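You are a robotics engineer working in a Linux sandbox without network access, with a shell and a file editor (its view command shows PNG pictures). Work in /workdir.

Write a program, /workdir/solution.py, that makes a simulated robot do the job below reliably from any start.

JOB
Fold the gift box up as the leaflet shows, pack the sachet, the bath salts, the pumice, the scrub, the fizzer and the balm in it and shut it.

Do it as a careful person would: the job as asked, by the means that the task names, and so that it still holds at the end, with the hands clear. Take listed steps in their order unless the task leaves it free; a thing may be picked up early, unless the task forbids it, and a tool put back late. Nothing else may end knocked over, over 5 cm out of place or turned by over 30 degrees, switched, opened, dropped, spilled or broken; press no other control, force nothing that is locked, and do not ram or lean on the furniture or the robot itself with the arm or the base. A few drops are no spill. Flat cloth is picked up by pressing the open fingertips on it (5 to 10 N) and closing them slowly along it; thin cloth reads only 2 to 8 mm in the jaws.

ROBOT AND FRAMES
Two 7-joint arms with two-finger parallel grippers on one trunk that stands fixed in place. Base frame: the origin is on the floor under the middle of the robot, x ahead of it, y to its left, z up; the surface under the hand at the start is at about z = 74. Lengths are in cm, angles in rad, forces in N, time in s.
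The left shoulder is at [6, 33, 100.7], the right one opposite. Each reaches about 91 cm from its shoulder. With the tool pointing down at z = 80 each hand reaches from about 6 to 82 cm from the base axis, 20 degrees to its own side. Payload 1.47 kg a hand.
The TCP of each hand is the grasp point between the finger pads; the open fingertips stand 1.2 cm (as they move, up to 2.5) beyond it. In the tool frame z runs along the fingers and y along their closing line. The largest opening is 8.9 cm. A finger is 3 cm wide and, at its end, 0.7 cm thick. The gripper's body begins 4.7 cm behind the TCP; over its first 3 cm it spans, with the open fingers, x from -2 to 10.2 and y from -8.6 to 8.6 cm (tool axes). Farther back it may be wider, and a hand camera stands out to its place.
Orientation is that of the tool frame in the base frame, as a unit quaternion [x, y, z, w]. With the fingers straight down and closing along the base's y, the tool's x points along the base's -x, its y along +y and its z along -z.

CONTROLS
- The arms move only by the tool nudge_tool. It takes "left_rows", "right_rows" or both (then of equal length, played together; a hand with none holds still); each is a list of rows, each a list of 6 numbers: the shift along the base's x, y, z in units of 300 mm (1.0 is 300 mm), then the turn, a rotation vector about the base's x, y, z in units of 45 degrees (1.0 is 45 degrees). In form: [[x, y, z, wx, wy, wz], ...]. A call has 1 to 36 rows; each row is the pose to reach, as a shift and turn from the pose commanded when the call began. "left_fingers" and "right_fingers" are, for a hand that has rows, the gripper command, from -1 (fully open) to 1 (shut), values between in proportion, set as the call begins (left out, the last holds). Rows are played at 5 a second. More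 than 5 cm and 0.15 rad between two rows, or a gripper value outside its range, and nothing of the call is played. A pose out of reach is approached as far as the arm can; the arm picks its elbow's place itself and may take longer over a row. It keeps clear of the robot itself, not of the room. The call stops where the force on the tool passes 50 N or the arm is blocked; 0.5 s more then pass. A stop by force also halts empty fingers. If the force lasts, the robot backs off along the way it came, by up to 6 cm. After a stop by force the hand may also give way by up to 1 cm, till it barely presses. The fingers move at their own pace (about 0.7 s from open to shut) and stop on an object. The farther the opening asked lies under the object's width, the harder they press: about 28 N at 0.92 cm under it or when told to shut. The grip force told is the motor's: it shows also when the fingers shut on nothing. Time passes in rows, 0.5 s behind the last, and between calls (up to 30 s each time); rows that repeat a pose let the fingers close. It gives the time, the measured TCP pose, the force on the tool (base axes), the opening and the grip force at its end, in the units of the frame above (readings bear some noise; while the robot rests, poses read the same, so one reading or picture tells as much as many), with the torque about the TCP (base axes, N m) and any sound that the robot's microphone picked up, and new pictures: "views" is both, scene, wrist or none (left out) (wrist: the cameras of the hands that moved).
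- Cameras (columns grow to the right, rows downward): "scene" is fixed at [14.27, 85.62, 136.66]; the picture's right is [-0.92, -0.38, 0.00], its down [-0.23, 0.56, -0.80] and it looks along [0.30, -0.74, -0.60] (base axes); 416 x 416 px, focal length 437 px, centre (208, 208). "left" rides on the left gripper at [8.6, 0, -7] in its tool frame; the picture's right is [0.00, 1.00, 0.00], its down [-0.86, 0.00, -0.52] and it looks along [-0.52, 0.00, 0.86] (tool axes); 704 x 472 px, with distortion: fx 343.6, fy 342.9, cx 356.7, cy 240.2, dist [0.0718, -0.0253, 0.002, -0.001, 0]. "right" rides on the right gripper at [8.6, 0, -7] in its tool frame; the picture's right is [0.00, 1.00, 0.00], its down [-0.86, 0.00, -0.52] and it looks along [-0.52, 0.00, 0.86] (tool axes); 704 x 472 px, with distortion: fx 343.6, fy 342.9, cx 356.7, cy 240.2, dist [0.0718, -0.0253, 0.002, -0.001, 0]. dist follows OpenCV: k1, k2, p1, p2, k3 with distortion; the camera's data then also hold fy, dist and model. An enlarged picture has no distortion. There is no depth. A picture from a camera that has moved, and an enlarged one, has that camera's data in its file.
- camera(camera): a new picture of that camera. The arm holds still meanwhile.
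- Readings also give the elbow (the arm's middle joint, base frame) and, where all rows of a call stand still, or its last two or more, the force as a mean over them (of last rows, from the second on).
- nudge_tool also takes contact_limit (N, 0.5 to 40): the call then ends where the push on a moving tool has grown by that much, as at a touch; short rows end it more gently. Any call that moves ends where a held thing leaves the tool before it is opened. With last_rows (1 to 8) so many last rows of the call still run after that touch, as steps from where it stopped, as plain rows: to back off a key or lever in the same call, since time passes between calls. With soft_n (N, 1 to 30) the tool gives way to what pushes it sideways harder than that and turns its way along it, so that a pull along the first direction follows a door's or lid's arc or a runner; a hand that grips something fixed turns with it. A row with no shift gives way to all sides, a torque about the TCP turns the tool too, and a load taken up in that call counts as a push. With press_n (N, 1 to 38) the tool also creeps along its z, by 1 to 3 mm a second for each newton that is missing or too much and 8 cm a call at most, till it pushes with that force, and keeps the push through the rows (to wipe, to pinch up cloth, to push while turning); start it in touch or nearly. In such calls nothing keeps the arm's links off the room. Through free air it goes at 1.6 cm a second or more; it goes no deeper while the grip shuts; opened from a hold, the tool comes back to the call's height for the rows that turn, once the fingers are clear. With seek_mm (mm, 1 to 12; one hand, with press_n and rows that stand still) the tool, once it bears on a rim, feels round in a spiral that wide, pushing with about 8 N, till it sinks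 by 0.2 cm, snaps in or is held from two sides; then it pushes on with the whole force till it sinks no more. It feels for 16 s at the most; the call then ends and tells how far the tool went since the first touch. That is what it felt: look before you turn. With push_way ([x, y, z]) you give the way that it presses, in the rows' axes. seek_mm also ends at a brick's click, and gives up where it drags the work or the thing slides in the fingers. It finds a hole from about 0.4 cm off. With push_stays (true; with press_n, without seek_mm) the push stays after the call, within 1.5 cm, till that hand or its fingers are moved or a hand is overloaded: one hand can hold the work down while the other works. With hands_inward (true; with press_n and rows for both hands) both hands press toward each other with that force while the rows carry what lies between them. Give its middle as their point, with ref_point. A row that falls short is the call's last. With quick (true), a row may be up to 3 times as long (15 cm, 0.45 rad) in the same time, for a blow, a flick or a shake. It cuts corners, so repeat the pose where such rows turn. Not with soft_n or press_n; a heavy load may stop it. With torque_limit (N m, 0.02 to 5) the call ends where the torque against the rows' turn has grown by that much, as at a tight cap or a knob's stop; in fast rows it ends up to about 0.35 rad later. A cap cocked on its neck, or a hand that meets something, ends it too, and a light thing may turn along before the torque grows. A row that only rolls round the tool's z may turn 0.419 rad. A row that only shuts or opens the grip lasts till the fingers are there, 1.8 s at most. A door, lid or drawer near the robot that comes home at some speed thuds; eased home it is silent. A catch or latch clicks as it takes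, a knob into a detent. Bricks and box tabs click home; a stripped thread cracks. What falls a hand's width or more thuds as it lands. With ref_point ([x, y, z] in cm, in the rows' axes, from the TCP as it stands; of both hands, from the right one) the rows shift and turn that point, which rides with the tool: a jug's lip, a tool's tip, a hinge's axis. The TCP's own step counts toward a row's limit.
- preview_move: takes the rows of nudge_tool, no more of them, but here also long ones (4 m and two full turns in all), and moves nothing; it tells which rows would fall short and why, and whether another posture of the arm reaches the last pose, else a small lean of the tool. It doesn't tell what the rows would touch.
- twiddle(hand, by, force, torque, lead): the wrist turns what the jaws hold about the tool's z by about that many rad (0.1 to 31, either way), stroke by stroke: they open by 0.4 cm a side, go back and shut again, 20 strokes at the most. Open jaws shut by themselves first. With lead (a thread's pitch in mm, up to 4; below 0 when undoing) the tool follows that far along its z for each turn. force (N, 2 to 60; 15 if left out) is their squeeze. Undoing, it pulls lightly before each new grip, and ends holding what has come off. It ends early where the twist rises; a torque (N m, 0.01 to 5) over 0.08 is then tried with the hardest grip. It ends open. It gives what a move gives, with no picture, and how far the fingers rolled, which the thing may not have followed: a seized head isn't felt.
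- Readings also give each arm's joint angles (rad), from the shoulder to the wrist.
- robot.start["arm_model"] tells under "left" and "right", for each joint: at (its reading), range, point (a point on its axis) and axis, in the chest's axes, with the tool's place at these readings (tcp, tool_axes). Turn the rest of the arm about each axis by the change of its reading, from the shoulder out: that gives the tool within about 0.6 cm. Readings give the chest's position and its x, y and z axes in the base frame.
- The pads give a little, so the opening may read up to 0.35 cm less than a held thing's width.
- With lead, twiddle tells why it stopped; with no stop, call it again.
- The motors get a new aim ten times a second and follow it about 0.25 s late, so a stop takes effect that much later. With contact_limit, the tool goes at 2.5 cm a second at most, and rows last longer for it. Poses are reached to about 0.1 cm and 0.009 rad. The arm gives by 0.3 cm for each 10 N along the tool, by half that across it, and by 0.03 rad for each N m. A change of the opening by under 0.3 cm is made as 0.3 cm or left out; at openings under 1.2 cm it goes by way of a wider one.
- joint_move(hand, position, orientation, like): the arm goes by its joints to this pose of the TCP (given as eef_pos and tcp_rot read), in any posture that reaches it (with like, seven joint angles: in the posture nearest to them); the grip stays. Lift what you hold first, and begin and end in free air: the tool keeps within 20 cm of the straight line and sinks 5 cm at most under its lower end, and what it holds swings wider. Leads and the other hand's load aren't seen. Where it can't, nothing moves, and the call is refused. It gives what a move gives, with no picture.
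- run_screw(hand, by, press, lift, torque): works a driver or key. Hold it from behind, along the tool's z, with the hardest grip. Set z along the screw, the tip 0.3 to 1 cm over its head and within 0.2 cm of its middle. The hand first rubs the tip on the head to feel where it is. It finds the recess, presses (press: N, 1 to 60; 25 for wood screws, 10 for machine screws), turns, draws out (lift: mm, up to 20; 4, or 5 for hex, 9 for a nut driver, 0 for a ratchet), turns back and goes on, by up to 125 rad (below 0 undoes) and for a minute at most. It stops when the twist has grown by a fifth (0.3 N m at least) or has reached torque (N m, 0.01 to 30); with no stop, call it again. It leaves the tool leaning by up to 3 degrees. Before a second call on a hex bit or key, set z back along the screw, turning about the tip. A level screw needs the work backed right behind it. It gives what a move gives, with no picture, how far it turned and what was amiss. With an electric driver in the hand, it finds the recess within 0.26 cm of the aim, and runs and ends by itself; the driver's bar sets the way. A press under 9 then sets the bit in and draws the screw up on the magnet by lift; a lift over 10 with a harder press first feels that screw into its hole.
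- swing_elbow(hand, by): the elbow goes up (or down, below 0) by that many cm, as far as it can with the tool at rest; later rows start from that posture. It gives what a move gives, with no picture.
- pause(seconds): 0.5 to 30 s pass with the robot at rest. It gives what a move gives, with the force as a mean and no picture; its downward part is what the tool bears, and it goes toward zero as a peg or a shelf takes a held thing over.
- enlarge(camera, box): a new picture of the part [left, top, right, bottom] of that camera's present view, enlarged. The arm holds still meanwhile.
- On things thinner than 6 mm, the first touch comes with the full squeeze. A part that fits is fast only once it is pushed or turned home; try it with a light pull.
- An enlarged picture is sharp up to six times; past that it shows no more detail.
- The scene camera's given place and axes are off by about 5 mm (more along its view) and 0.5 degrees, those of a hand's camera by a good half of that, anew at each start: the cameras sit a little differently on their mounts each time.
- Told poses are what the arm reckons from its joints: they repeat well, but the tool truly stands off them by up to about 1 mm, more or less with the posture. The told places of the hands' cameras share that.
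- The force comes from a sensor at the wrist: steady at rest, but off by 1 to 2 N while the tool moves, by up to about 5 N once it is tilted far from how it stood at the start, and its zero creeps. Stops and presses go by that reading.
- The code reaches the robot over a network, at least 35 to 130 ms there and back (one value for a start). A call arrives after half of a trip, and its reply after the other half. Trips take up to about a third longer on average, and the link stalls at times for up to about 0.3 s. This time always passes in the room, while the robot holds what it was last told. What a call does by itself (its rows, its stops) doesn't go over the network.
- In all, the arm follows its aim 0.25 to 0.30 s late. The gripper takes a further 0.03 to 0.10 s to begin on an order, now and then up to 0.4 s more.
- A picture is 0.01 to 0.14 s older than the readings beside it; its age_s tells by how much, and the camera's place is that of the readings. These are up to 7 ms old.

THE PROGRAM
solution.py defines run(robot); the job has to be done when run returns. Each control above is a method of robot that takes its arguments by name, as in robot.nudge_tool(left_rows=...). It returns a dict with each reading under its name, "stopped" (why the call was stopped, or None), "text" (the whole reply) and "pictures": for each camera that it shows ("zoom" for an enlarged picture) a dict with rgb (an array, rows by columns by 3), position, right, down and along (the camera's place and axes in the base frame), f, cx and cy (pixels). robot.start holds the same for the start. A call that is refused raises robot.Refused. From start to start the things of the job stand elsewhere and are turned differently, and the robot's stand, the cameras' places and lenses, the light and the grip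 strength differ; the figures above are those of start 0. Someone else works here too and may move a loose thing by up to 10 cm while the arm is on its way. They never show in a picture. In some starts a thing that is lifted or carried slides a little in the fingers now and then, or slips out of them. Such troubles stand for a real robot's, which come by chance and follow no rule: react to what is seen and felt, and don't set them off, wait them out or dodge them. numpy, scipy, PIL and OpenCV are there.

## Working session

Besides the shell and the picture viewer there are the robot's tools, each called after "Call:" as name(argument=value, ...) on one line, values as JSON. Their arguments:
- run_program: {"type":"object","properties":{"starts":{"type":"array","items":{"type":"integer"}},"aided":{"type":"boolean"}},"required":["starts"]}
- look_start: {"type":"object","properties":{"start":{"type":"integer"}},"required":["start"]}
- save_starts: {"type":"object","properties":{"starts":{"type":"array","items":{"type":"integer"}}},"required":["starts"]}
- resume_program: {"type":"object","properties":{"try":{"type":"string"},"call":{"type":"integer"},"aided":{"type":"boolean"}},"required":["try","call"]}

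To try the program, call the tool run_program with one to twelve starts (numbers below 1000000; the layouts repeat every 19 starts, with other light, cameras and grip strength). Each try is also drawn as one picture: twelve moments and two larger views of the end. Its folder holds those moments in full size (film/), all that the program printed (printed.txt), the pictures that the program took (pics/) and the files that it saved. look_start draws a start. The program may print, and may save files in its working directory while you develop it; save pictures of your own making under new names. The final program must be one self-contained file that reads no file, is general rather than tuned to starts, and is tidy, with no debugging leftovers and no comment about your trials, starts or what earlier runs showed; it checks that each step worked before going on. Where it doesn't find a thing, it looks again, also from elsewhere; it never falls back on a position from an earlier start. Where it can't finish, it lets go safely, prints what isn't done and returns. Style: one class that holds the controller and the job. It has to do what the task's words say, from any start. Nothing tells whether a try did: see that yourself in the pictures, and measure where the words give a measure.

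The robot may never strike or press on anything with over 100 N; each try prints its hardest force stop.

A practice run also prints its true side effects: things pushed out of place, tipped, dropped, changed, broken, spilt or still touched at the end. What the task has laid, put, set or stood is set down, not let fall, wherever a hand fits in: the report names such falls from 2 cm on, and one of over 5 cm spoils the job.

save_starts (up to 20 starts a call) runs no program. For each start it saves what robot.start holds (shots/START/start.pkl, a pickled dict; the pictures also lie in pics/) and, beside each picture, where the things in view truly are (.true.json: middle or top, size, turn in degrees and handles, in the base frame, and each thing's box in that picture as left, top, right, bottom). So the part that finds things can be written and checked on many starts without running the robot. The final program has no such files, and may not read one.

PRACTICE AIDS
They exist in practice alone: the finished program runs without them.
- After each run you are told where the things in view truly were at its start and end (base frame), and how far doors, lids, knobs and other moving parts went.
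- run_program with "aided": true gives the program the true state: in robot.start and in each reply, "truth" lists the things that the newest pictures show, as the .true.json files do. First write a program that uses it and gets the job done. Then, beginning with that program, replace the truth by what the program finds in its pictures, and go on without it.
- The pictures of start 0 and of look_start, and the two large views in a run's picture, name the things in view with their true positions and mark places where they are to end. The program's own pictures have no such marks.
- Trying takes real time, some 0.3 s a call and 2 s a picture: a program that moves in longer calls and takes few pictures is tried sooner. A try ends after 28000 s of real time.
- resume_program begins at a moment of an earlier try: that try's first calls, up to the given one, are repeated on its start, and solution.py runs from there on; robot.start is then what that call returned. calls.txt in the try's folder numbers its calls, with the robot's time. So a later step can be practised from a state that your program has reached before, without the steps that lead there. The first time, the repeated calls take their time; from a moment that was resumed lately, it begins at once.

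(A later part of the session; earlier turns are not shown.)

```bash
cd /workdir && awk '/== packing the sachet/{p=1} p' runs/096_start413/log.txt | sed -E 's/ +/ /g; s/\[ /[/g' | awk '/== packing the bath/{q=1} q' | head -120 | cut -c1-150
```

```text
512 t809 == packing the bath salts
512 t809 grip [8. 0. 0.]
513 t810 . move r [1.94 -2.53 12.93] [-0.4 1.1 -0.6] 4.29 g0 [-1.6 -1.1 1.9 1.1 1.1 1.7 0.5] -6.0
514 t811 . move r [1.77 -21.44 12.47] [-0.7 1.6 -0.4] 5.36 g0 [-1.2 -1. 1.6 1.9 1. 1.5 0. ] -9.0
515 t813 . move r [1.76 -40.48 11.98] [-0.5 0.4 -0.8] 5.36 g0 [-1. -0.9 1.3 2.4 0.9 1.3 -0.4] -11.0
516 t814 . move r [1.74 -59.45 11.56] [-0.2 1. -0.6] 5.36 g0 [-1.3 -0.8 1.1 2.6 0.8 1.1 -0.9] -13.0
517 t815 . move r [1.73 -59.39 11.54] [-0.3 1. -0.7] 5.36 g0 [-1.3 -0.8 1.1 2.6 0.8 1.1 -0.9] -13.0
518 t816 . move r [1.74 -59.37 11.54] [-0.3 0.9 -0.7] 5.36 g0 [-1.3 -0.8 1.1 2.6 0.8 1.1 -0.9] -13.0
519 t816 sight bath salts [38.7 -36.6] 185 e [0. -0.1] 1
520 t818 . move r [1.73 -59.45 4. ] [-0.2 0.8 -0.7] 5.36 g0 [-1.4 -0.7 1.4 2.7 0.9 0.9 -0.9] -15.0
521 t820 . move r [1.75 -59.43 0.98] [-0.4 0.9 -0.8] 5.36 g0 [-1.6 -0.6 1.6 2.7 1. 0.7 -1. ] -16.0
522 t822 . move r [1.75 -59.43 0.96] [-0.4 0.8 -0.7] 2.99 g17 [-1.6 -0.6 1.6 2.7 1. 0.7 -1. ] -16.0
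523 t824 . move r [1.73 -59.48 4.31] [-0.4 0.7 -1.1] 2.99 g17 [-1.4 -0.7 1.4 2.7 0.9 0.9 -0.9] -15.0
524 t825 . tuck_elbow r [1.74 -59.47 4.29] [-0.4 0.7 -1. ] 2.99 g17 [-1.5 -1. 1.4 2.6 1.2 1.1 -1.1] -8.0
524 t825 SWING [8.49, -14.9, 124.19] [9.61, -8.19, 116.81]
525 t827 . move r [1.11 -44.27 4.26] [-0.4 0.7 -1.2] 2.99 g17 [-1.1 -1.1 1.5 2.6 1.2 1.2 -0.6] -7.0
526 t829 . move r [0.56 -29.14 4.29] [-0.3 0.6 -1. ] 2.99 g16 [-1. -1.2 1.6 2.3 1.3 1.3 -0.2] -8.0
527 t832 . move r [-0.14 -13.99 4.27] [-0.4 0.9 -0.9] 2.99 g16 [-1.1 -1.2 1.7 1.9 1.3 1.4 0.2] -6.0
528 t833 . move r [-0.13 -14.02 6.98] [-0.4 0.9 -1.3] 2.99 g16 [-1.1 -1.2 1.6 1.9 1.2 1.4 0.2] -7.0
529 t833 look43 r 26/31 36.93 22.85 -0.1 e(0.0 -0.0 -0.1) fwr90 wt85/80 iw95/99 bw27 l24 fl52/55 nw91 nfe84/90 nbe86 nwg101 fw89 ffe84/90 fbe86 fwg101
529 t833 slot [-0.3 3.4]
530 t837 . move r [-0.36 3.36 3.25] [-0.4 1. -1.4] 2.99 g16 [-1.4 -1.3 1.8 1.2 1.3 1.4 0.6] -4.0
531 t839 STOP stopped in row 2 (right hand): the force on the tool changed by as much as was asked; the commanded pose now l
531 t839 . move r [-0.37 3.42 0.66] [-0.7 1. -0.4] 2.99 g17 [-1.4 -1.4 1.8 1.2 1.3 1.4 0.6] -4.0
532 t841 . move r [-0.37 3.42 0.66] [-0.4 1. -0.9] 3.93 g0 [-1.4 -1.4 1.8 1.2 1.3 1.4 0.6] -4.0
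533 t843 . move r [-0.34 3.37 8.65] [-0.3 0.6 -1. ] 3.93 g0 [-1.4 -1.3 1.8 1.1 1.2 1.5 0.6] -4.0
534 t844 . move r [-0.31 3.4 12.59] [-0.4 0.9 -1. ] 3.93 g0 [-1.5 -1.2 1.8 1.1 1.2 1.6 0.7] -5.0
535 t845 . move r [-0.35 3.42 12.69] [-0.5 0.9 -1. ] 3.93 g0 [-1.5 -1.2 1.8 1.1 1.2 1.6 0.7] -5.0
536 t845 sight bath salts [36.9 26.1] 238 e [0.2 -0.2] 0
536 t845 == packing the pumice
536 t845 grip [88. 0. 30.]
537 t846 . move r [-0.35 3.41 12.67] [-0.4 1. -1. ] 3.93 g0 [-1.5 -1.2 1.8 1.1 1.2 1.6 0.7] -5.0
538 t847 . move r [-2.89 -15.26 12.29] [-0.4 0.7 -1. ] 6.6 g0 [-0.8 -1. 1.5 2.2 1.2 1.2 -0.3] -12.0
539 t849 . move r [-5.49 -33.86 12.09] [-0.5 0.8 -1.1] 6.6 g0 [-0.4 -1. 1. 2.8 1.3 1.2 -1.3] -19.0
540 t851 . move r [-8.43 -52.64 11.89] [-1.2 1.1 -1.7] 6.6 g0 [-0.7 -0.7 0.4 2.9 0.7 1.3 -2.4] -21.0
541 t852 . tuck_elbow r [-8.37 -52.55 11.9 ] [-1.1 0.7 -1.4] 6.6 g0 [-1.5 -1.2 1. 2.8 1.1 1.9 -2.8] -6.0
541 t852 SWING [-4.4, -20.91, 125.89] [8.12, -6.4, 114.01]
542 t853 . move r [-8.34 -52.58 11.62] [-1.1 0.6 -1.3] 6.6 g0 [-1.5 -1.2 1. 2.8 1.1 1.9 -2.8] -7.0
543 t854 . move r [-8.34 -52.59 11.63] [-1.1 0.6 -1.3] 6.6 g0 [-1.5 -1.2 1. 2.8 1.1 1.9 -2.8] -7.0
544 t854 sight pumice [28.6 -29.7] 186 e [0.3 0. ] 0
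545 t856 . move r [-8.34 -52.47 4.74] [-1. 0.8 -1.5] 6.6 g0 [-0.9 -0.5 0.6 3. 0.9 1. -2.6] -23.0
546 t858 . move r [-8.34 -52.47 1.76] [-1. 0.5 -1.4] 6.6 g0 [-0.9 -0.3 0.7 3. 1. 0.9 -2.6] -27.0
547 t860 . move r [-8.34 -52.47 1.77] [-0.9 0.6 -1.2] 4.0 g17 [-0.9 -0.3 0.7 3. 1. 0.9 -2.6] -27.0
548 t862 . move r [-8.27 -52.46 5.05] [-0.9 0.4 -1.8] 4.0 g17 [-0.9 -0.5 0.6 3. 0.9 1.1 -2.6] -23.0
549 t864 . tuck_elbow r [-8.28 -52.44 5.05] [-1.1 0.3 -1.7] 4.0 g18 [0.6 -0.8 -1.2 3. -0.4 0.8 -1.6] -48.0
549 t864 SWING [1.61, -22.79, 128.3] [-8.3, -48.1, 121.99]
550 t866 STOP stopped in row 7 (right hand): the arm was blocked; the commanded pose is now the measured one
550 t866 . move r [-5.74 -40.97 5.05] [-0.4 0.3 -1.2] 4.0 g18 [1. -0.6 -1.2 3.2 -0.9 0.1 -0.4] -48.0
551 t868 . move l [0.03 22.09 34.46] [-0.6 -1. -0.6] 2.99 g0 [0.6 -1. -0.6 2.3 -0.5 1.5 0.1]
552 t869 . let_go l [-0.02 22.12 38.51] [-0.7 -1. -0.4] 2.99 g0 [0.6 -0.9 -0.6 2.2 -0.5 1.5 0.1]
553 t870 . move l [0.04 22.06 39.39] [-0.6 -0.9 -0.7] 2.99 g0 [0.6 -0.9 -0.6 2.1 -0.5 1.6 0.1]
554 t871 STOP stopped in row 1 (right hand): the arm was blocked (forearm on something outside); the commanded pose is now t
554 t871 . move r [-5.55 -41.33 4.76] [-1.1 0.7 -1.8] 4.0 g18 [1. -0.6 -1.2 3.2 -0.9 0.1 -0.4] -48.0
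555 t872 . move l [-0.01 22.08 39.39] [-0.6 -1. -0.7] 2.99 g0 [0.6 -0.9 -0.6 2.1 -0.5 1.6 0.1]
556 t873 . move l [1.08 21.97 30.55] [-0.6 -1.1 -1.1] 2.99 g0 [0.6 -1. -0.6 2.4 -0.6 1.3 0.2]
557 t874 . move l [1.07 21.97 30.6 ] [-0.6 -1.1 -0.6] 2.99 g0 [0.6 -1. -0.6 2.4 -0.6 1.3 0.2]
558 t875 . move r [-5.5 -41.26 11.9 ] [-0.9 0.5 -1.5] 4.0 g17 [0.9 -1.1 -0.9 3.1 -0.7 0.6 -0.3] -55.0
559 t878 STOP stopped in row 9 (right hand): the arm was blocked; the commanded pose is now the measured one
559 t878 . move r [-3.55 -38.38 27.89] [-0.9 0.7 -1.1] 4.0 g18 [1.1 -1.1 -0.5 2.7 -0.3 1. -0.3] -55.0
560 t879 . move r [-3.55 -38.4 27.89] [-0.9 0.6 -1.5] 4.0 g17 [1.1 -1.1 -0.5 2.7 -0.3 1. -0.3] -55.0
561 t881 STOP stopped in row 4 (right hand): the arm was blocked; the commanded pose is now the measured one
561 t881 . move r [-2.33 -36.83 27.88] [-0.8 0.6 -1.7] 4.0 g17 [1. -1. -0.5 2.7 -0.2 0.9 -0.3] -53.0
562 t882 . move l [0.1 21.91 34.42] [-0.6 -1.1 -0.7] 2.99 g0 [0.6 -1. -0.6 2.3 -0.5 1.4 0.1]
563 t884 . let_go l [0.07 21.95 38.44] [-0.7 -1. -0.5] 2.99 g0 [0.6 -0.9 -0.6 2.2 -0.5 1.5 0.1]
564 t885 . move l [0.06 21.97 39.47] [-0.7 -1.1 -0.7] 2.99 g0 [0.6 -0.9 -0.6 2.1 -0.5 1.6 0.1]
565 t886 HEARD thud
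565 t886 . move r [-2.33 -36.84 27.9 ] [-0.8 0.7 -1.3] 5.49 g0 [1. -1. -0.5 2.7 -0.2 0.9 -0.3] -53.0
566 t888 . move r [-3.29 -38.53 31.37] [-0.7 0.7 -1.4] 5.49 g0 [1. -1. -0.4 2.6 -0.2 1.1 -0.3] -53.0
567 t889 . let_go r [-3.23 -38.44 35.37] [-0.7 0.7 -1. ] 5.49 g0 [1. -1. -0.4 2.5 -0.2 1.2 -0.3] -53.0
568 t890 . move r [-3.25 -38.49 36.43] [-0.7 0.6 -1.3] 5.49 g0 [1. -1. -0.4 2.4 -0.2 1.2 -0.3] -53.0
569 t891 . move l [0.07 21.97 39.46] [-0.6 -1. -0.6] 2.99 g0 [0.6 -0.9 -0.6 2.1 -0.5 1.6 0.1]
570 t892 . move l [1.13 22.02 30.68] [-0.8 -0.9 -0.4] 2.99 g0 [0.6 -1. -0.6 2.4 -0.6 1.4 0.2]
571 t893 . move l [1.17 21.97 30.71] [-0.6 -1.1 -0.5] 2.99 g0 [0.6 -1. -0.6 2.4 -0.6 1.3 0.2]
572 t894 . move r [-3.25 -38.49 36.42] [-0.8 0.7 -1.3] 5.49 g0 [1. -1. -0.4 2.4 -0.2 1.2 -0.3] -53.0
573 t896 . move r [3.66 -27.82 27.89] [-0.8 0.6 -1.3] 5.49 g0 [1.2 -0.6 -0.6 2.4 -0.1 0.7 -0.3] -45.0
573 t896 UNWIND right
574 t899 . unwind r [3.13 -28.81 27.6 ] [-0.2 1. -0.7] 5.49 g0 [-0.9 -0.7 1.2 2. 0.6 1.5 0.2] -18.0
574 t899 SWING [-3.8, -52.7, 120.8] [-0.9, -17.51, 125.08]
575 t901 . move r [6.41 -18.7 18.61] [-0.5 1.1 -0.8] 5.49 g0 [-1.2 -0.6 1.6 1.9 0.8 1.2 0.2] -14.0
576 t902 . move r [6.39 -18.69 18.6 ] [-0.5 0.7 -1. ] 5.49 g0 [-1.2 -0.6 1.6 1.9 0.8 1.2 0.2] -14.0
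578 t902 look44 lr 419/438 36.96 22.94 0.0 e(0.1 0.0 0.0) fwr90 wt85/80 iw95/99 bw27 l24 fl52/55 nw91 nfe84/90 nbe86 nwg101 fw88 ffe84/90 fbe86 fwg101
579 t903 . move r [6.33 -18.79 18.61] [-0.5 0.7 -1. ] 5.49 g0 [-1.2 -0.6 1.6 1.9 0.8 1.2 0.2] -14.0
580 t904 . move r [2.39 -28.66 24.52] [-0.5 0.8 -1. ] 8.89 g0 [-0.6 -0.7 1. 2.2 0.7 1.2 -0. ] -19.0
581 t906 . move r [-1.58 -38.4 30.51] [-0.3 1. -0.9] 8.89 g0 [-0.4 -1. 0.6 2.4 0.6 1.3 -0.3] -21.0
582 t907 . move r [-1.57 -38.42 30.55] [-0.4 0.8 -0.9] 8.89 g0 [-0.4 -1. 0.6 2.4 0.6 1.4 -0.3] -21.0
583 t907 sight pumice [35.5 -0.6] 222 e [0.1 -0.1] 0
584 t908 . move r [-1.57 -38.43 30.54] [-0.4 0.8 -0.8] 8.89 g0 [-0.4 -1. 0.6 2.4 0.6 1.4 -0.3] -21.0
585 t909 . move r [10.47 -39.81 23.78] [0. 0.8 -1. ] 8.89 g0 [-0.6 -0.7 0.9 2.5 0.8 0.8 -0.4] -20.0
586 t910 . tuck_elbow r [10.45 -39.88 23.72] [-0.5 0.7 -0.8] 8.89 g0 [-0.9 -1. 1. 2.4 1.1 1.1 -0.7] -11.0
586 t910 SWING [-5.31, -20.39, 125.21] [-5.08, -11.31, 117.79]
587 t911 . move r [10.44 -39.87 23.75] [-0.5 0.7 -1. ] 8.89 g0 [-0.9 -1. 1. 2.4 1.1 1.1 -0.7] -11.0
589 t912 . move r [10.44 -39.87 23.75] [-0.5 0.7 -1. ] 8.89 g0 [-0.9 -1. 1. 2.4 1.1 1.1 -0.7] -11.0
590 t914 . move r [0.89 -22.8 21.42] [-0.4 0.6 -1. ] 8.89 g0 [-0.7 -1.1 1.2 2.3 1. 1.3 -0.2] -13.0
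591 t915 . move r [-8.61 -5.82 19.22] [-0.1 0.7 -1.2] 8.89 g0 [-0.8 -0.8 1.6 1.8 0.8 1.2 0.4] -14.0
592 t916 . move r [-8.66 -5.8 19.25] [-0.5 0.8 -0.9] 8.89 g0 [-0.8 -0.8 1.6 1.8 0.8 1.2 0.4] -14.0
593 t916 sight pumice [35.4 -0.4] 226 e [0. 0.1] 0
593 t916 grip [58. 0. 3.]
594 t917 . move r [-8.66 -5.8 19.24] [-0.4 0.8 -0.8] 8.89 g0 [-0.8 -0.8 1.6 1.8 0.8 1.2 0.4] -14.0
595 t918 . move r [-5.15 -14.53 15.32] [-0.6 0.9 -0.9] 6.6 g0 [-0.7 -0.6 1.6 2.1 0.7 1. -0.1] -18.0
596 t920 . tuck_elbow r [-5.12 -14.52 15.37] [-0.4 0.9 -0.8] 6.6 g0 [-0.7 -1. 1.4 2.1 1. 1.3 -0.3] -13.0
596 t920 SWING [-3.87, -18.01, 124.41] [-8.19, -13.21, 117.81]
597 t921 . move r [-1.58 -23.33 11.56] [-0.4 0.8 -0.9] 6.6 g0 [-0.8 -0.8 1.5 2.3 1. 1.2 -0.9] -14.0
598 t922 . move r [-1.59 -23.33 11.55] [-0.4 0.8 -0.8] 6.6 g0 [-0.8 -0.8 1.5 2.3 1. 1.2 -0.9] -14.0
599 t923 . move r [-1.59 -23.32 11.55] [-0.4 0.8 -0.8] 6.6 g0 [-0.8 -0.8 1.5 2.3 1. 1.2 -0.9] -14.0
600 t923 sight pumice [35.6 -0.4] 224 e [0.2 0.1] 0
601 t924 . move r [-1.35 -23.36 3.93] [-0.5 0.7 -0.6] 6.6 g0 [-0.9 -0.9 1.7 2.3 1.1 1. -0.9] -12.0
602 t927 . move r [-1.35 -23.35 0.99] [-0.2 0.9 -0.9] 6.6 g0 [-1. -0.9 1.8 2.3 1.2 0.9 -1. ] -10.0
603 t928 . move r [-1.36 -23.35 0.99] [-0.3 0.8 -0.6] 4.16 g18 [-1. -0.9 1.8 2.3 1.2 1. -1. ] -10.0
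604 t930 . move r [-1.41 -23.37 4.29] [-0.3 0.7 -1.2] 4.16 g18 [-0.9 -0.9 1.7 2.3 1.1 1. -0.9] -12.0
605 t931 . move r [-0.67 -18.72 4.27] [-0.1 0.6 -1. ] 4.16 g18 [-1. -1. 1.7 2.2 1.1 1.1 -0.4] -10.0
606 t933 . move r [-0. -14.04 4.29] [-0.1 0.9 -1.1] 4.16 g18 [-1. -1.1 1.8 2. 1.2 1.2 0.2] -8.0
607 t934 . move r [-0.03 -14.02 7. ] [-0.3 0.8 -1.1] 4.16 g18 [-1. -1.1 1.7 2. 1.1 1.2 0.2] -8.0
608 t934 look45 r 23/26 36.87 22.90 -0.1 e(-0.0 -0.0 -0.1) fwr90 wt85/80 iw95/99 bw27 l24 fl52/55 nw91 nfe84/90 nbe86 nwg101 fw88 ffe84/90 fbe86 fwg10
608 t934 slot [5.2 3.1]
609 t938 . move r [5.1 3.1 3.29] [-0.2 0.9 -1.2] 4.16 g18 [-1.6 -1.3 1.9 1. 1.1 1.4 0.6] -4.0
610 t940 STOP stopped in row 1 (right hand): the force on the tool changed by as much as was asked; the commanded pose now l
610 t940 . move r [5.13 3.15 1.29] [-0. 0.9 -0.3] 4.16 g18 [-1.6 -1.3 1.9 1. 1.1 1.3 0.6] -4.0
611 t942 . move r [5.13 3.15 1.29] [-0.2 0.8 -0.7] 5.04 g0 [-1.6 -1.3 1.9 1. 1.1 1.3 0.6] -4.0
612 t944 . move r [4.78 3.07 9.31] [-0.3 0.8 -0.9] 5.04 g0 [-1.6 -1.2 1.9 1. 1.1 1.5 0.6] -5.0
613 t945 . move r [4.78 3.06 13.24] [-0.1 0.9 -0.8] 5.04 g0 [-1.6 -1.2 1.9 0.9 1.1 1.5 0.7] -5.0
```

```bash
cd /workdir && ls && wc -l src/*.py && cat src/b_move.py
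```

```text
__pycache__
an.sh
build.py
c094.png
contents.py
e.py
e1.py
e2.py
e3.py
e4.py
e5.py
e6.py
e7.py
e8.py
e9.py
ed.py
final.py
final_v1.py
fl.sh
kin.py
last.sh
lg.sh
lib.py
ll.sh
mont.py
multi.py
off.py
ops.py
p.py
pics
runs
sh.py
shots
solution.py
src
start0
sum.sh
t1.py
t2.py
t3.py
t4.py
t5.py
t6.py
t7.py
t8.py
t9.py
te.py
tr.sh
v
v.png
vis.py
vt.py
x.py
  131 src/a_head.py
  222 src/b_move.py
  184 src/c_see.py
  486 src/d_fold.py
  125 src/dev.py
  259 src/e_pack.py
  111 src/f_job.py
 1518 total


class GiftPacker:
    def __init__(self, robot):
        self.robot = robot
        self.reading = robot.start
        self.bias = {hand: vec(0, 0, 0) for hand in SHOULDER}
        self.aim = {hand: self.pose_of(hand) for hand in SHOULDER}
        self.box = {**dict.fromkeys(PANELS, 0.0), 'x': 0.0, 'y': 0.0, 'yaw': 0.0}
        self.busy = set()
        self.clicks = 0
        self.outcomes = []
        self.items = {}
        self.strayed = set()
        self.load = None
        self.build_model()

    # Moving the hands

    def call(self, control, **arguments):
        reply = getattr(self.robot, control)(**arguments)
        if 'left_eef_pos' in reply:
            self.reading = reply
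        self.clicks += str(reply.get('heard')).count('click')
        return reply

    def pose_of(self, hand):
        place, quaternion = self.reading[hand + '_eef_pos'], self.reading[hand + '_tcp_rot']
        return place - self.bias[hand], Rotation.from_quat(quaternion).as_matrix()

    def sync(self, hand):
        self.aim[hand] = self.pose_of(hand)

    def at(self, point, rot, offset=tips()):
        """The pose that puts `offset` of the tool on a point of the box frame, with `rot` in the box frame."""
        axes = yawed(self.box['yaw'])
        return vec(self.box['x'], self.box['y'], TABLE) + axes @ (vec(*point) - rot @ offset), axes @ rot

    def local(self, point):
        return yawed(-self.box['yaw']) @ (point - vec(self.box['x'], self.box['y'], TABLE))

    def viewing(self, x, y, height, rot):
        """The pose that puts the hand camera at this offset from the box, along the robot's own axes."""
        return vec(self.box['x'] + x, self.box['y'] + y, TABLE + height) - rot @ LENS, rot

    def where(self, hand, offset=tips()):
        place, rot = self.pose_of(hand)
        return self.local(place + rot @ offset)

    def force(self, hand):
        """The force on the tool in the box frame."""
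        force = self.reading.get(hand + '_mean force', self.reading[hand + '_contact_force'])
        return yawed(-self.box['yaw']) @ force

    def eased(self, hand, point, rot):
        """The orientation, leant toward or away from the shoulder as far as the arm's reach asks for."""
        x, y, _ = self.local(vec(*SHOULDER[hand], TABLE)) - vec(*point) + 27 * rot[:, 2]
        distance = math.hypot(x, y)
        excess = np.clip(distance - np.clip(distance, 26, 68), -9, 13)
        return turn((-y / distance, x / distance, 0), math.degrees(math.asin(excess / 27))) @ rot

    def move(self, hand, poses, opening=None, step=3.0, hold=1, **options):
        """Go through the poses in straight lines and rest for `hold` rows; tells if a touch ended the move."""
        path = [self.aim[hand]]
        for pose in poses:
            count = max(np.linalg.norm(pose[0] - path[-1][0]) / step, np.linalg.norm(spin_between(path[-1], pose)) / 8)
            path += between(path[-1], pose, max(1, math.ceil(count)))
        path = path[1:] + path[-1:] * hold
        if opening is not None:
            options[hand + '_fingers'] = 1 - 2 * opening / OPEN
        while path:
            rows = []
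            for pose in path[:36]:
                spin = spin_between(self.aim[hand], pose)
                if np.linalg.norm(spin) > 165:
                    break
                rows.append([*((pose[0] - self.aim[hand][0]) / 30).tolist(), *(spin / 45).tolist()])
            stopped = self.call('nudge_tool', **{hand + '_rows': rows}, **options)['stopped']
            if stopped:
                self.sync(hand)
                if 'changed by' in stopped:
                    return True
                if self.load or 'held thing' not in stopped:
                    raise RuntimeError(stopped)
                gaps = [self.gap(hand, pose) for pose in path[:len(rows)]]
                return self.move(hand, path[int(np.argmin(gaps)):], step=step, hold=0, **options)
            self.aim[hand], path = path[len(rows) - 1], path[len(rows):]
            if 'press_n' not in options and self.gap(hand) > 0.5 + 0.1 * np.linalg.norm(self.force(hand)):
                self.sync(hand)
        return False

    def gap(self, hand, pose=None):
        """How far the tool is from a pose, or from its aim, with the turn counted over a finger's length."""
        (place, rot), (goal, goal_rot) = self.pose_of(hand), pose or self.aim[hand]
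        return np.linalg.norm(place - goal) + 5 * Rotation.from_matrix(rot @ goal_rot.T).magnitude()

    def shift(self, hand, way, **options):
        place, rot = self.aim[hand]
        return self.move(hand, [(place + way, rot)], **options)

    def jaws(self, hand, opening):
        self.move(hand, [], opening, hold=4)
        return self.reading[hand + '_opening']

    def travel(self, hand, pose, height, opening=None):
        """Go to a pose by way of the given height of the TCP over the table."""
        (start, first), (end, rot) = self.aim[hand], pose
        if self.gap(hand, pose) > 2:
            up, over = (vec(*place[:2], max(place[2], TABLE + height)) for place in (start, end))
            self.move(hand, [(up, first)], step=4, hold=0)
            self.glide(hand, (over, rot), opening)
        self.move(hand, [pose], opening)
        if self.gap(hand, pose) > 1.5:
            raise RuntimeError(f'the {hand} hand does not get to its place')

    def glide(self, hand, pose, opening=None, step=4):
        """Move through free air; the elbow swings with the tool, so the right one is put back on the way."""
        if hand == 'left':
            return self.move(hand, [pose], opening, step=step, hold=0)
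        self.tuck_elbow()
        start = self.aim[hand]
        count = max(np.linalg.norm(spin_between(start, pose)) / 40, math.dist(start[0], pose[0]) / 20)
        for stage in between(start, pose, max(math.ceil(count), 1)):
            self.move(hand, [stage], opening, step=step, hold=0)
            self.tuck_elbow()

    def tuck_elbow(self):
        """Keep the right elbow swung inward, away from the wall at that end of the table."""
        (place, rot), shoulder = self.pose_of('right'), vec(*SHOULDER['right'], 100.7)
        axis = pointing(place - 24 * rot[:, 2] - shoulder, (0, 0, 1))
        up, outward, _ = (self.reading['right_elbow'] - shoulder) @ axis
        swivel = math.degrees(math.atan2(-outward, up))
        if swivel < 3 and not self.load:
            self.move('right', [(vec(*place[:2], HOME[2]), rot), (HOME, rot)])
            self.unwind('right', (HOME, tool(0)))
        elif 3 < swivel < 40 or swivel > 75:
            self.call('swing_elbow', hand='right', by=(math.hypot(up, outward) * cos(58) - up) * axis[2, 0])

    def unwind(self, hand, pose, bends=(0.0, 1.7, 1.3)):
        """Go to a pose high over the table with the wrist untwisted.

        The left elbow is put straight up, with the shoulder, elbow and wrist bent about as given; the right one
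        is kept inward, away from the wall at that end of the table.
        """
        place, rot = pose
        x, y = place[:2] - SHOULDER[hand]
        heading = math.atan2(y, x)
        roll = wrap(math.atan2(rot[1, 0], rot[0, 0]) - heading, 2 * math.pi)
        like = {'left': [-heading, bends[0], 0.0, bends[1], 0.0, bends[2], roll],
                'right': [heading - 2.0, -0.7, 1.7, 1.9, 0.7, 1.3, -roll - 0.6]}[hand]
        for _ in range(3):
            stopped = self.call('joint_move', hand=hand, position=(place + self.bias[hand]).tolist(),
                                orientation=Rotation.from_matrix(rot).as_quat().tolist(), like=like)['stopped']
            self.sync(hand)
            if not stopped:
                return
            self.shift(hand, vec(-5, 4, 2))
        raise RuntimeError(stopped)

    def swing_in_right(self):
        """Bring the right hand to the table; from out beside the robot it comes in over its shoulder."""
        (place, rot), axis = self.aim['right'], vec(*SHOULDER['right'], 0)
        x, y, z = place - axis
        if y < -0.6 * abs(x):
            self.move('right', [(axis + (-2, 0.9 * y, z + 6), rot)], 0)
            self.move('right', [(axis + (-2, -12, 127), rot), (axis + (-4, 9, 127), rot)])
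            self.unwind('right', (axis + (-4, 12, 127), tool(0)))
        self.unwind('right', (HOME, tool(0)))

    def press(self, hand, force, poses=(), hold=5, **options):
        self.move(hand, poses, hold=hold, press_n=force, push_way=[0, 0, -1], **options)

    def lift_off(self, hand, height=8):
        """Rise from a press, during which the aim has crept by an unknown amount."""
        top = self.pose_of(hand)[0][2] + height
        self.call('nudge_tool', **{hand + '_rows': [[0, 0, z / 30, 0, 0, 0] for z in (1, 2.5, 4, 4, 4)]})
        self.sync(hand)
        self.shift(hand, vec(0, 0, top - self.aim[hand][0][2]))
        self.busy.discard(hand)

    def lid_is_up(self):
        return self.box['back wall'] + self.box['lid'] > 11

    def clearance(self, hand):
        """The height at which a hand may cross the box; the right one never comes near the raised lid."""
        top = self.rims(self.frames(self.box))[:, 2].max() - TABLE
        return max(14, top + 5) if hand == 'left' else 14

    def park(self, hand):
        self.travel(hand, self.parking(hand), self.clearance(hand))

    def parking(self, hand):
        """Where a hand is out of the other's way and its camera sees the box."""
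        if hand == 'right':
            return self.viewing(min(15, 72 - self.box['x']), -20, 28, tool(0, 8 + max(self.box['x'] - 50, 0), -90))
        return self.viewing(*((7, 22, 42) if self.lid_is_up() else (5, 11, 32)), tool(0, 15, 180))

    def approach(self, hand, point, rot, offset, opening):
        """Hover at a point of the box frame, and follow the box if it is seen to have moved."""
        for last in (False, False, True):
            self.travel(hand, self.at(point, rot, offset), self.clearance(hand), opening)
            if not self.look(hand) and not last:
                before = self.at(point, rot, offset)
                self.inspect()
                if np.linalg.norm(before[0] - self.at(point, rot, offset)[0]) < 1:
                    return self.travel(hand, self.at(point, rot, offset), self.clearance(hand))
            elif self.gap(hand, self.at(point, rot, offset)) < 1.2:
                return
        raise RuntimeError('the box does not keep its place')

    def hold(self, hand, x, y, rot, opening, force):
        """Pin the card to the table with the fingertips."""
        low = CARD + girth(rot, (0, 0, 1), opening)
        self.approach(hand, (x, y, 10), rot, tips(opening), opening)
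        self.move(hand, [self.at((x, y, low + 0.3), rot, tips(opening))], step=2)
        self.busy.add(hand)
        self.press(hand, 9, hold=4)
        self.press(hand, force, hold=6, push_stays=True)

    def wait(self, seconds):
        self.call('pause', seconds=seconds)
```

```bash
cd /workdir && cat src/e_pack.py
```

```text
    # Packing

    def blobs(self, picture, name, centre, span):
        """Patches of an item's tint and outline within `span` of a place, the most distinct first.

        An item that has strayed may have come to stand on its edge, and then shows narrower.
        """
        item, cell = ITEMS[name], 0.15
        least = vec(-0.9, 1.3 - item.width if name in self.strayed else -0.9)
        steps = np.arange(-span, span, cell)
        x, y = np.meshgrid(centre[0] + steps, centre[1] + steps)
        rays = self.project(picture, self.box, np.dstack([x, y, np.full_like(x, TABLE + 2)]))
        rgb = np.nan_to_num(self.sample(picture, picture['rgb'], rays)) + 8
        tints = np.log(rgb[..., ::2] / rgb[..., 1:2])
        distance = cv2.medianBlur(np.float32(np.linalg.norm(tints - item.tint, axis=2) + (rgb.max(2) < 45)), 5)
        disc, groups = cv2.getStructuringElement(cv2.MORPH_ELLIPSE, (7, 7)), []
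        for limit in np.geomspace(0.04, 0.8, 36):
            mask = cv2.morphologyEx(np.uint8(distance < limit), cv2.MORPH_OPEN, disc)
            for outline in cv2.findContours(mask, cv2.RETR_LIST, cv2.CHAIN_APPROX_SIMPLE)[0]:
                middle, sides, heading = cv2.minAreaRect(outline)
                excess = cell * vec(max(sides), min(sides)) - (item.length, item.width)
                area = -cv2.contourArea(outline, oriented=True)
                if any(excess < least) or excess.max() > 1.4 or area < 0.68 * sides[0] * sides[1]:
                    continue
                inside = cv2.fillPoly(np.zeros_like(mask), [outline], 1) > 0
                tint = np.median(tints[inside], axis=0)
                if min(ITEMS.values(), key=lambda other: math.dist(other.tint, tint)).tint != item.tint:
                    continue
                blob = Blob(vec(*centre[:2]) - span + cell * vec(*middle), heading + 90 * (sides[0] < sides[1]),
                            np.median(rgb[inside].max(1)), excess[1] < -0.9)
                if blob.brightness < 68 or blob.place[0] < self.table_edge:
                    continue
                group = next((group for group in groups if group[0].on_edge == blob.on_edge
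                              and math.dist(group[0].place, blob.place) < 1.5), None)
                if group:
                    group.append(blob)
                else:
                    groups.append([blob])
        return [group[len(group) // 2] for group in sorted(groups, key=len, reverse=True) if len(group) > 1]

    def packed(self, name):
        """Whether an item lies in the box, clear of where the wings and the flap come down."""
        if name not in self.items:
            return False
        x, y, _ = np.transpose([self.local(vec(*point, TABLE)) for point in self.outline(name)])
        return abs(x).max() < 7.9 and -6.5 < y.min() and y.max() < 8.5

    def outline(self, name):
        (length, width, _, _), blob = ITEMS[name], self.items[name]
        ring = vec(*((cos(a), sin(a)) for a in range(0, 360, 15)))
        shape = ring if length == width else ring / abs(ring).max(1, keepdims=True)
        return blob.place + shape * (length / 2, width / 2) @ yawed(-blob.heading)[:2, :2]

    def sight(self, picture, name, centre, span):
        """Note where a picture shows an item, if need be on its edge; of the grey ones, the pumice is the darker."""
        def near(blob, other, distance):
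            return other in self.items and math.dist(blob.place, self.items[other].place) < distance

        twins = [other for other in ITEMS if other != name and ITEMS[other].tint == ITEMS[name].tint]
        found = self.blobs(picture, name, centre, span)
        blobs = [blob for blob in found if not blob.on_edge]
        blobs = [blob for blob in blobs if near(blob, name, 1.5)][:1] or blobs[:1 + len(twins)]
        if len(blobs) > 1 and not any(map(self.packed, [name] + twins)):
            blobs.sort(key=lambda blob: blob.brightness, reverse=name == 'scrub')
            self.items[twins[0]] = blobs[1]
        blobs += [blob for blob in found if blob.on_edge and (name not in self.items or near(blob, name, 3.5))]
        blobs = [blob for blob in blobs if not any(near(blob, twin, 2.5) for twin in twins)]
        if blobs:
            self.items[name] = blobs[0]
        return bool(blobs)

    def find_items(self, names):
        """Look round from one place after another till two sightings of each item agree; gives those left unsure."""
        x, y = self.box['x'], self.box['y']
        table = [(x + 4, -14, 42), (x + 14, -16, 36), (x - 8, -18, 34), (x, -2, 30)]
        box = [(x - 2, y - 4, 30), (x + 4, y - 8, 27)]
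        for view in box + table if any(map(self.packed, names)) else table[:2] + box + table[2:]:
            rot = tool(15, np.clip(view[0] - 25, 10, 33), 195)
            self.travel('right', (vec(*view) + (0, 0, TABLE) - rot @ LENS, rot), 20, OPEN)
            picture, before = self.shoot('right'), dict(self.items)
            names = [name for name in names if not self.sight(picture, name, view, 30) or name not in before
                     or self.items[name].on_edge or math.dist(before[name].place, self.items[name].place) > 1.5]
            if not names:
                break
        return names

    def spy(self, name):
        """Look for an item from where the hand hovers over it, and from beside there in case of glare."""
        start, rot = self.aim['right']
        for offset in ((0, 0, 0), (-6, 0, 2), (0, 6, 2)):
            self.move('right', [(start + offset, rot)])
            if self.sight(self.shoot('right'), name, self.items[name].place, 14):
                return True
        return False

    def room(self, name, place, azimuth, half):
        """How far a rectangle with these half sides, laid at a place, keeps from the card and the other items."""
        card = self.rims(self.frames(self.box), self.rim_panel > 0)[:, :2]
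        points = np.vstack([card] + [self.outline(other) for other in self.items if other != name])
        return (abs((points - place) @ yawed(azimuth)[:2, :2]) - half).max(1).min()

    def free_slot(self, name, crosswise):
        """The place nearest to an item's slot that leaves room for it and for the fingers."""
        length, width, _, slot = ITEMS[name]
        fingers = (length / 2 + 1.6, 1.6) if crosswise else (1.6, width / 2 + 1.6)

        def cost(point):
            place = self.at((*point, 0), tool(0))[0][:2]
            room = min(self.room(name, place, self.box['yaw'], half) for half in (fingers, (length / 2, width / 2)))
            return math.dist(point, slot) - 30 * min(room, 0.3)

        across, along = (middle + 0.4 * np.arange(-28, 29) for middle in slot)
        return min(((x, y) for x in across[abs(across) + length / 2 < 7.4] for y in along[abs(along) < 3.7]), key=cost)

    def plan_grip(self, name):
        """The grip's azimuth and lean, and whether it spans the item's length, for both taking and setting down."""
        (length, width, _, slot), (place, heading, _, on_edge) = ITEMS[name], self.items[name]
        x, y = place - SHOULDER['right']
        radial = math.degrees(math.atan2(y, x))
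        target = self.at((*slot, 0), tool(0))[0][:2]
        grips = [(radial + extra, False) for extra in range(-40, 81, 10)]
        if length > width or on_edge:
            grips = [(radial + wrap(heading + extra - radial), extra % 180 > 0)
                     for extra in range(0, 360, 180 if on_edge else 90)]

        def cost(plan):
            azimuth, crosswise, lean = plan
            wrists = [math.dist(point - 27 * sin(lean) * vec(cos(way), sin(way)), SHOULDER['right'])
                      for point, way in ((place, azimuth), (target, self.box['yaw'] + 90 * crosswise))]
            strain = sum(max(30 - wrist, 3 * (wrist - 69), 0) for wrist in wrists)
            twist = abs(azimuth - np.clip(azimuth, max(radial - 60, -20), radial + 90))
            room = self.room(name, place, azimuth, (1.6, (length if crosswise else width) / 2 + 2.5))
            return (strain + twist / 5 - 3 * min(room, 0.5) + 0.5 * crosswise
                    + abs(lean) / 30 + abs(azimuth - radial - 10) / 200)

        return min(((*grip, lean) for grip in grips for lean in range(-15, 31, 3)), key=cost)

    def hover(self, name):
        """Go over an item, and follow it if it has moved; gives the plan of the grip."""
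        for _ in range(4):
            if name not in self.items:
                self.strayed.add(name)
                self.find_items([name])
                if name not in self.items:
                    raise RuntimeError('it is not in sight')
            (azimuth, crosswise, lean), before = self.plan_grip(name), self.items[name]
            span = ITEMS[name].length if crosswise else ITEMS[name].width
            rot = tool(azimuth, lean, azimuth + 180)
            self.travel('right', (vec(*before.place, TABLE + 12) - 2 * rot[:, 2], rot), 14, span + 2.4)
            if not self.spy(name):
                del self.items[name]
                continue
            place, heading, _, on_edge = self.items[name]
            if ITEMS[name].length > ITEMS[name].width or on_edge:
                azimuth += wrap(heading - before.heading, 180)
            if math.dist(place, before.place) < 1.2 and on_edge == before.on_edge:
                return azimuth, crosswise, lean
        raise RuntimeError('it does not keep its place')

    def topple(self, name, rot):
        """Push an item that stands on its edge over onto its face, away from the table's near edge."""
        (place, heading, _, _), way = self.items[name], rot[:, 1] * math.copysign(1, rot[0, 1])
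        top = vec(*place, TABLE + ITEMS[name].width - 0.8 + 1.6 * abs(rot[2, 0])) - rot @ tips()
        self.move('right', [(top - 2.8 * way + (0, 0, 3), rot)], 0, hold=3)
        self.move('right', [(top + distance * way, rot) for distance in (-2.8, 1.2)], contact_limit=6)
        self.shift('right', vec(0, 0, 6))
        self.items[name] = Blob(place + 2.5 * way[:2], heading)

    def take(self, name, rot, span):
        low = vec(*self.items[name].place, TABLE + 1 + 1.6 * abs(rot[2, 0])) - rot @ tips(span)
        self.move('right', [(low + (0, 0, height), rot) for height in (8, 3)], step=2, hold=0)
        if self.move('right', [(low, rot)], contact_limit=6, hold=2) and self.gap('right', (low, rot)) > 0.6:
            raise RuntimeError('a finger has landed on something')
        for squeeze in (0.4, 0.8, 1.2):
            self.jaws('right', span - squeeze)
            if self.reading['right_gripper_force'] > 8:
                self.load = name
                return
        raise RuntimeError('the jaws have missed it')

    def set_down(self):
        """Lower what the right hand holds till it touches, and let go of it."""
        place, rot = self.aim['right']
        lowest = (place + rot @ tips(self.reading['right_opening']))[2] - 1.6 * abs(rot[2, 0])
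        self.shift('right', vec(0, 0, TABLE + 0.45 - lowest), contact_limit=4)
        self.load = None
        self.jaws('right', self.reading['right_opening'] + 0.9)
        self.shift('right', -8 * rot[:, 2], step=1.5)

    def pack(self, name):
        """Carry an item, as low as it can go, to a free place in the box."""
        azimuth, crosswise, lean = self.hover(name)
        rot = tool(azimuth, lean, azimuth + 180)
        if self.items[name].on_edge:
            return self.packed(name) or self.topple(name, rot)
        self.take(name, rot, ITEMS[name].length if crosswise else ITEMS[name].width)
        rot = tool(90 * crosswise, lean, 90 * crosswise + 180)
        offset = tips(self.reading['right_opening']) + (0, 0, 1.6 * abs(sin(lean)))
        del self.items[name]
        height = 4.3 if self.where('right')[1] < -12 else 7
        self.shift('right', vec(0, 0, height - 1), step=1.5)
        self.glide('right', self.at((0, -14, height), rot, offset), step=2)
        for _ in range(3):
            self.move('right', [self.at((0, -14, 7), rot, offset)], step=1.5)
            before = self.at((0, -14, 7), rot, offset)
            if not self.look('right') and not self.look('left'):
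                self.busy.add('right')
                self.inspect()
                self.busy.discard('right')
            if math.dist(before[0], self.at((0, -14, 7), rot, offset)[0]) < 2:
                break
        x, y = self.free_slot(name, crosswise)
        self.move('right', [self.at(point, rot, offset) for point in ((x, y, 7), (x, y, 3.3))], step=1.5)
        if self.reading['right_gripper_force'] < 2:
            raise RuntimeError('it has slipped out of the fingers')
        place, rot = self.pose_of('right')
        self.set_down()
        self.items[name] = Blob((place + rot @ offset)[:2], self.box['yaw'])
        self.shift('right', vec(0, 0, 4))
        self.spy(name)

    # Shutting

    def sweep_lid(self):
        """Push the lid up and over with the left fingers, and keep it pressed forward near its crease."""
        rot, edge = tool(90, 22, 90), tips() - (1.6, 0, 0)
        self.approach('right', (0, -13, 9), self.across_front(55), tips(), 0)
        self.move('right', [self.outer_pad(y, 3.5, 55, 0) for y in (-11, -8.75)], step=1.5)
        self.busy.add('right')
        self.travel('left', self.at((0, 28, 3), rot, edge), self.clearance('left') + 3, 0)
        self.move('left', [self.at(point, rot, edge) for point in ((0, 19, 3.5), (0, 15, 6.3))], step=1.2, hold=0)
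        self.move('left', [self.at((0, 5.8, 6.3), rot, edge)], step=0.5)
        self.busy.add('left')
        self.press('left', 9, hold=4)
        self.press('left', 16, push_stays=True)

    def shut_lid(self):
        """Bring the lid down under one finger while the other curls the flap in behind the front wall."""
        def pose(lid, inset, lean, above=0):
            rot, (spin, shift) = self.across_front(lean + lid - 90), self.panel('lid', back_wall=90, lid=lid)
            return self.at(spin @ (0, 28.3 - inset, -above) + shift, rot, fingertip(rot, (0, 1, 0), 3.4))

        self.outcomes = [dict(zip(LID, angles)) for angles in (
            (89, 91, 85), (88, 82, 85), (85, 85, 55), (70, 70, 55), (55, 50, 55), (40, 35, 55), (25, 20, 55))]
        self.sweep_lid()
        rot = self.across_front(55)
        self.move('right', [self.at((0, -16, 7), rot), self.at((0, -16, 14), rot), pose(62, 0, 42, 2)], 3.4)
        self.move('right', [pose(70, 0.5, 42), pose(70, 3.3, 42), pose(78, 3.3, 42)], step=0.4)
        self.move('right', [pose(78, 3.1, lean) for lean in (35, 28, 21, 14)] + [
            pose(lid, 2.8, lean) for lid, lean in ((81, 10), (84, 10), (87, 5), (89, 0), (90, 0))], step=0.4, hold=2)
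        self.press('right', 12, hold=6)
        for hand in SHOULDER:
            self.lift_off(hand)
        self.inspect(self.outcomes)

    def is_shut(self):
        """The lid can lie level only with its flap inside the front wall."""
        return self.box['back wall'] + self.box['lid'] > 176
```

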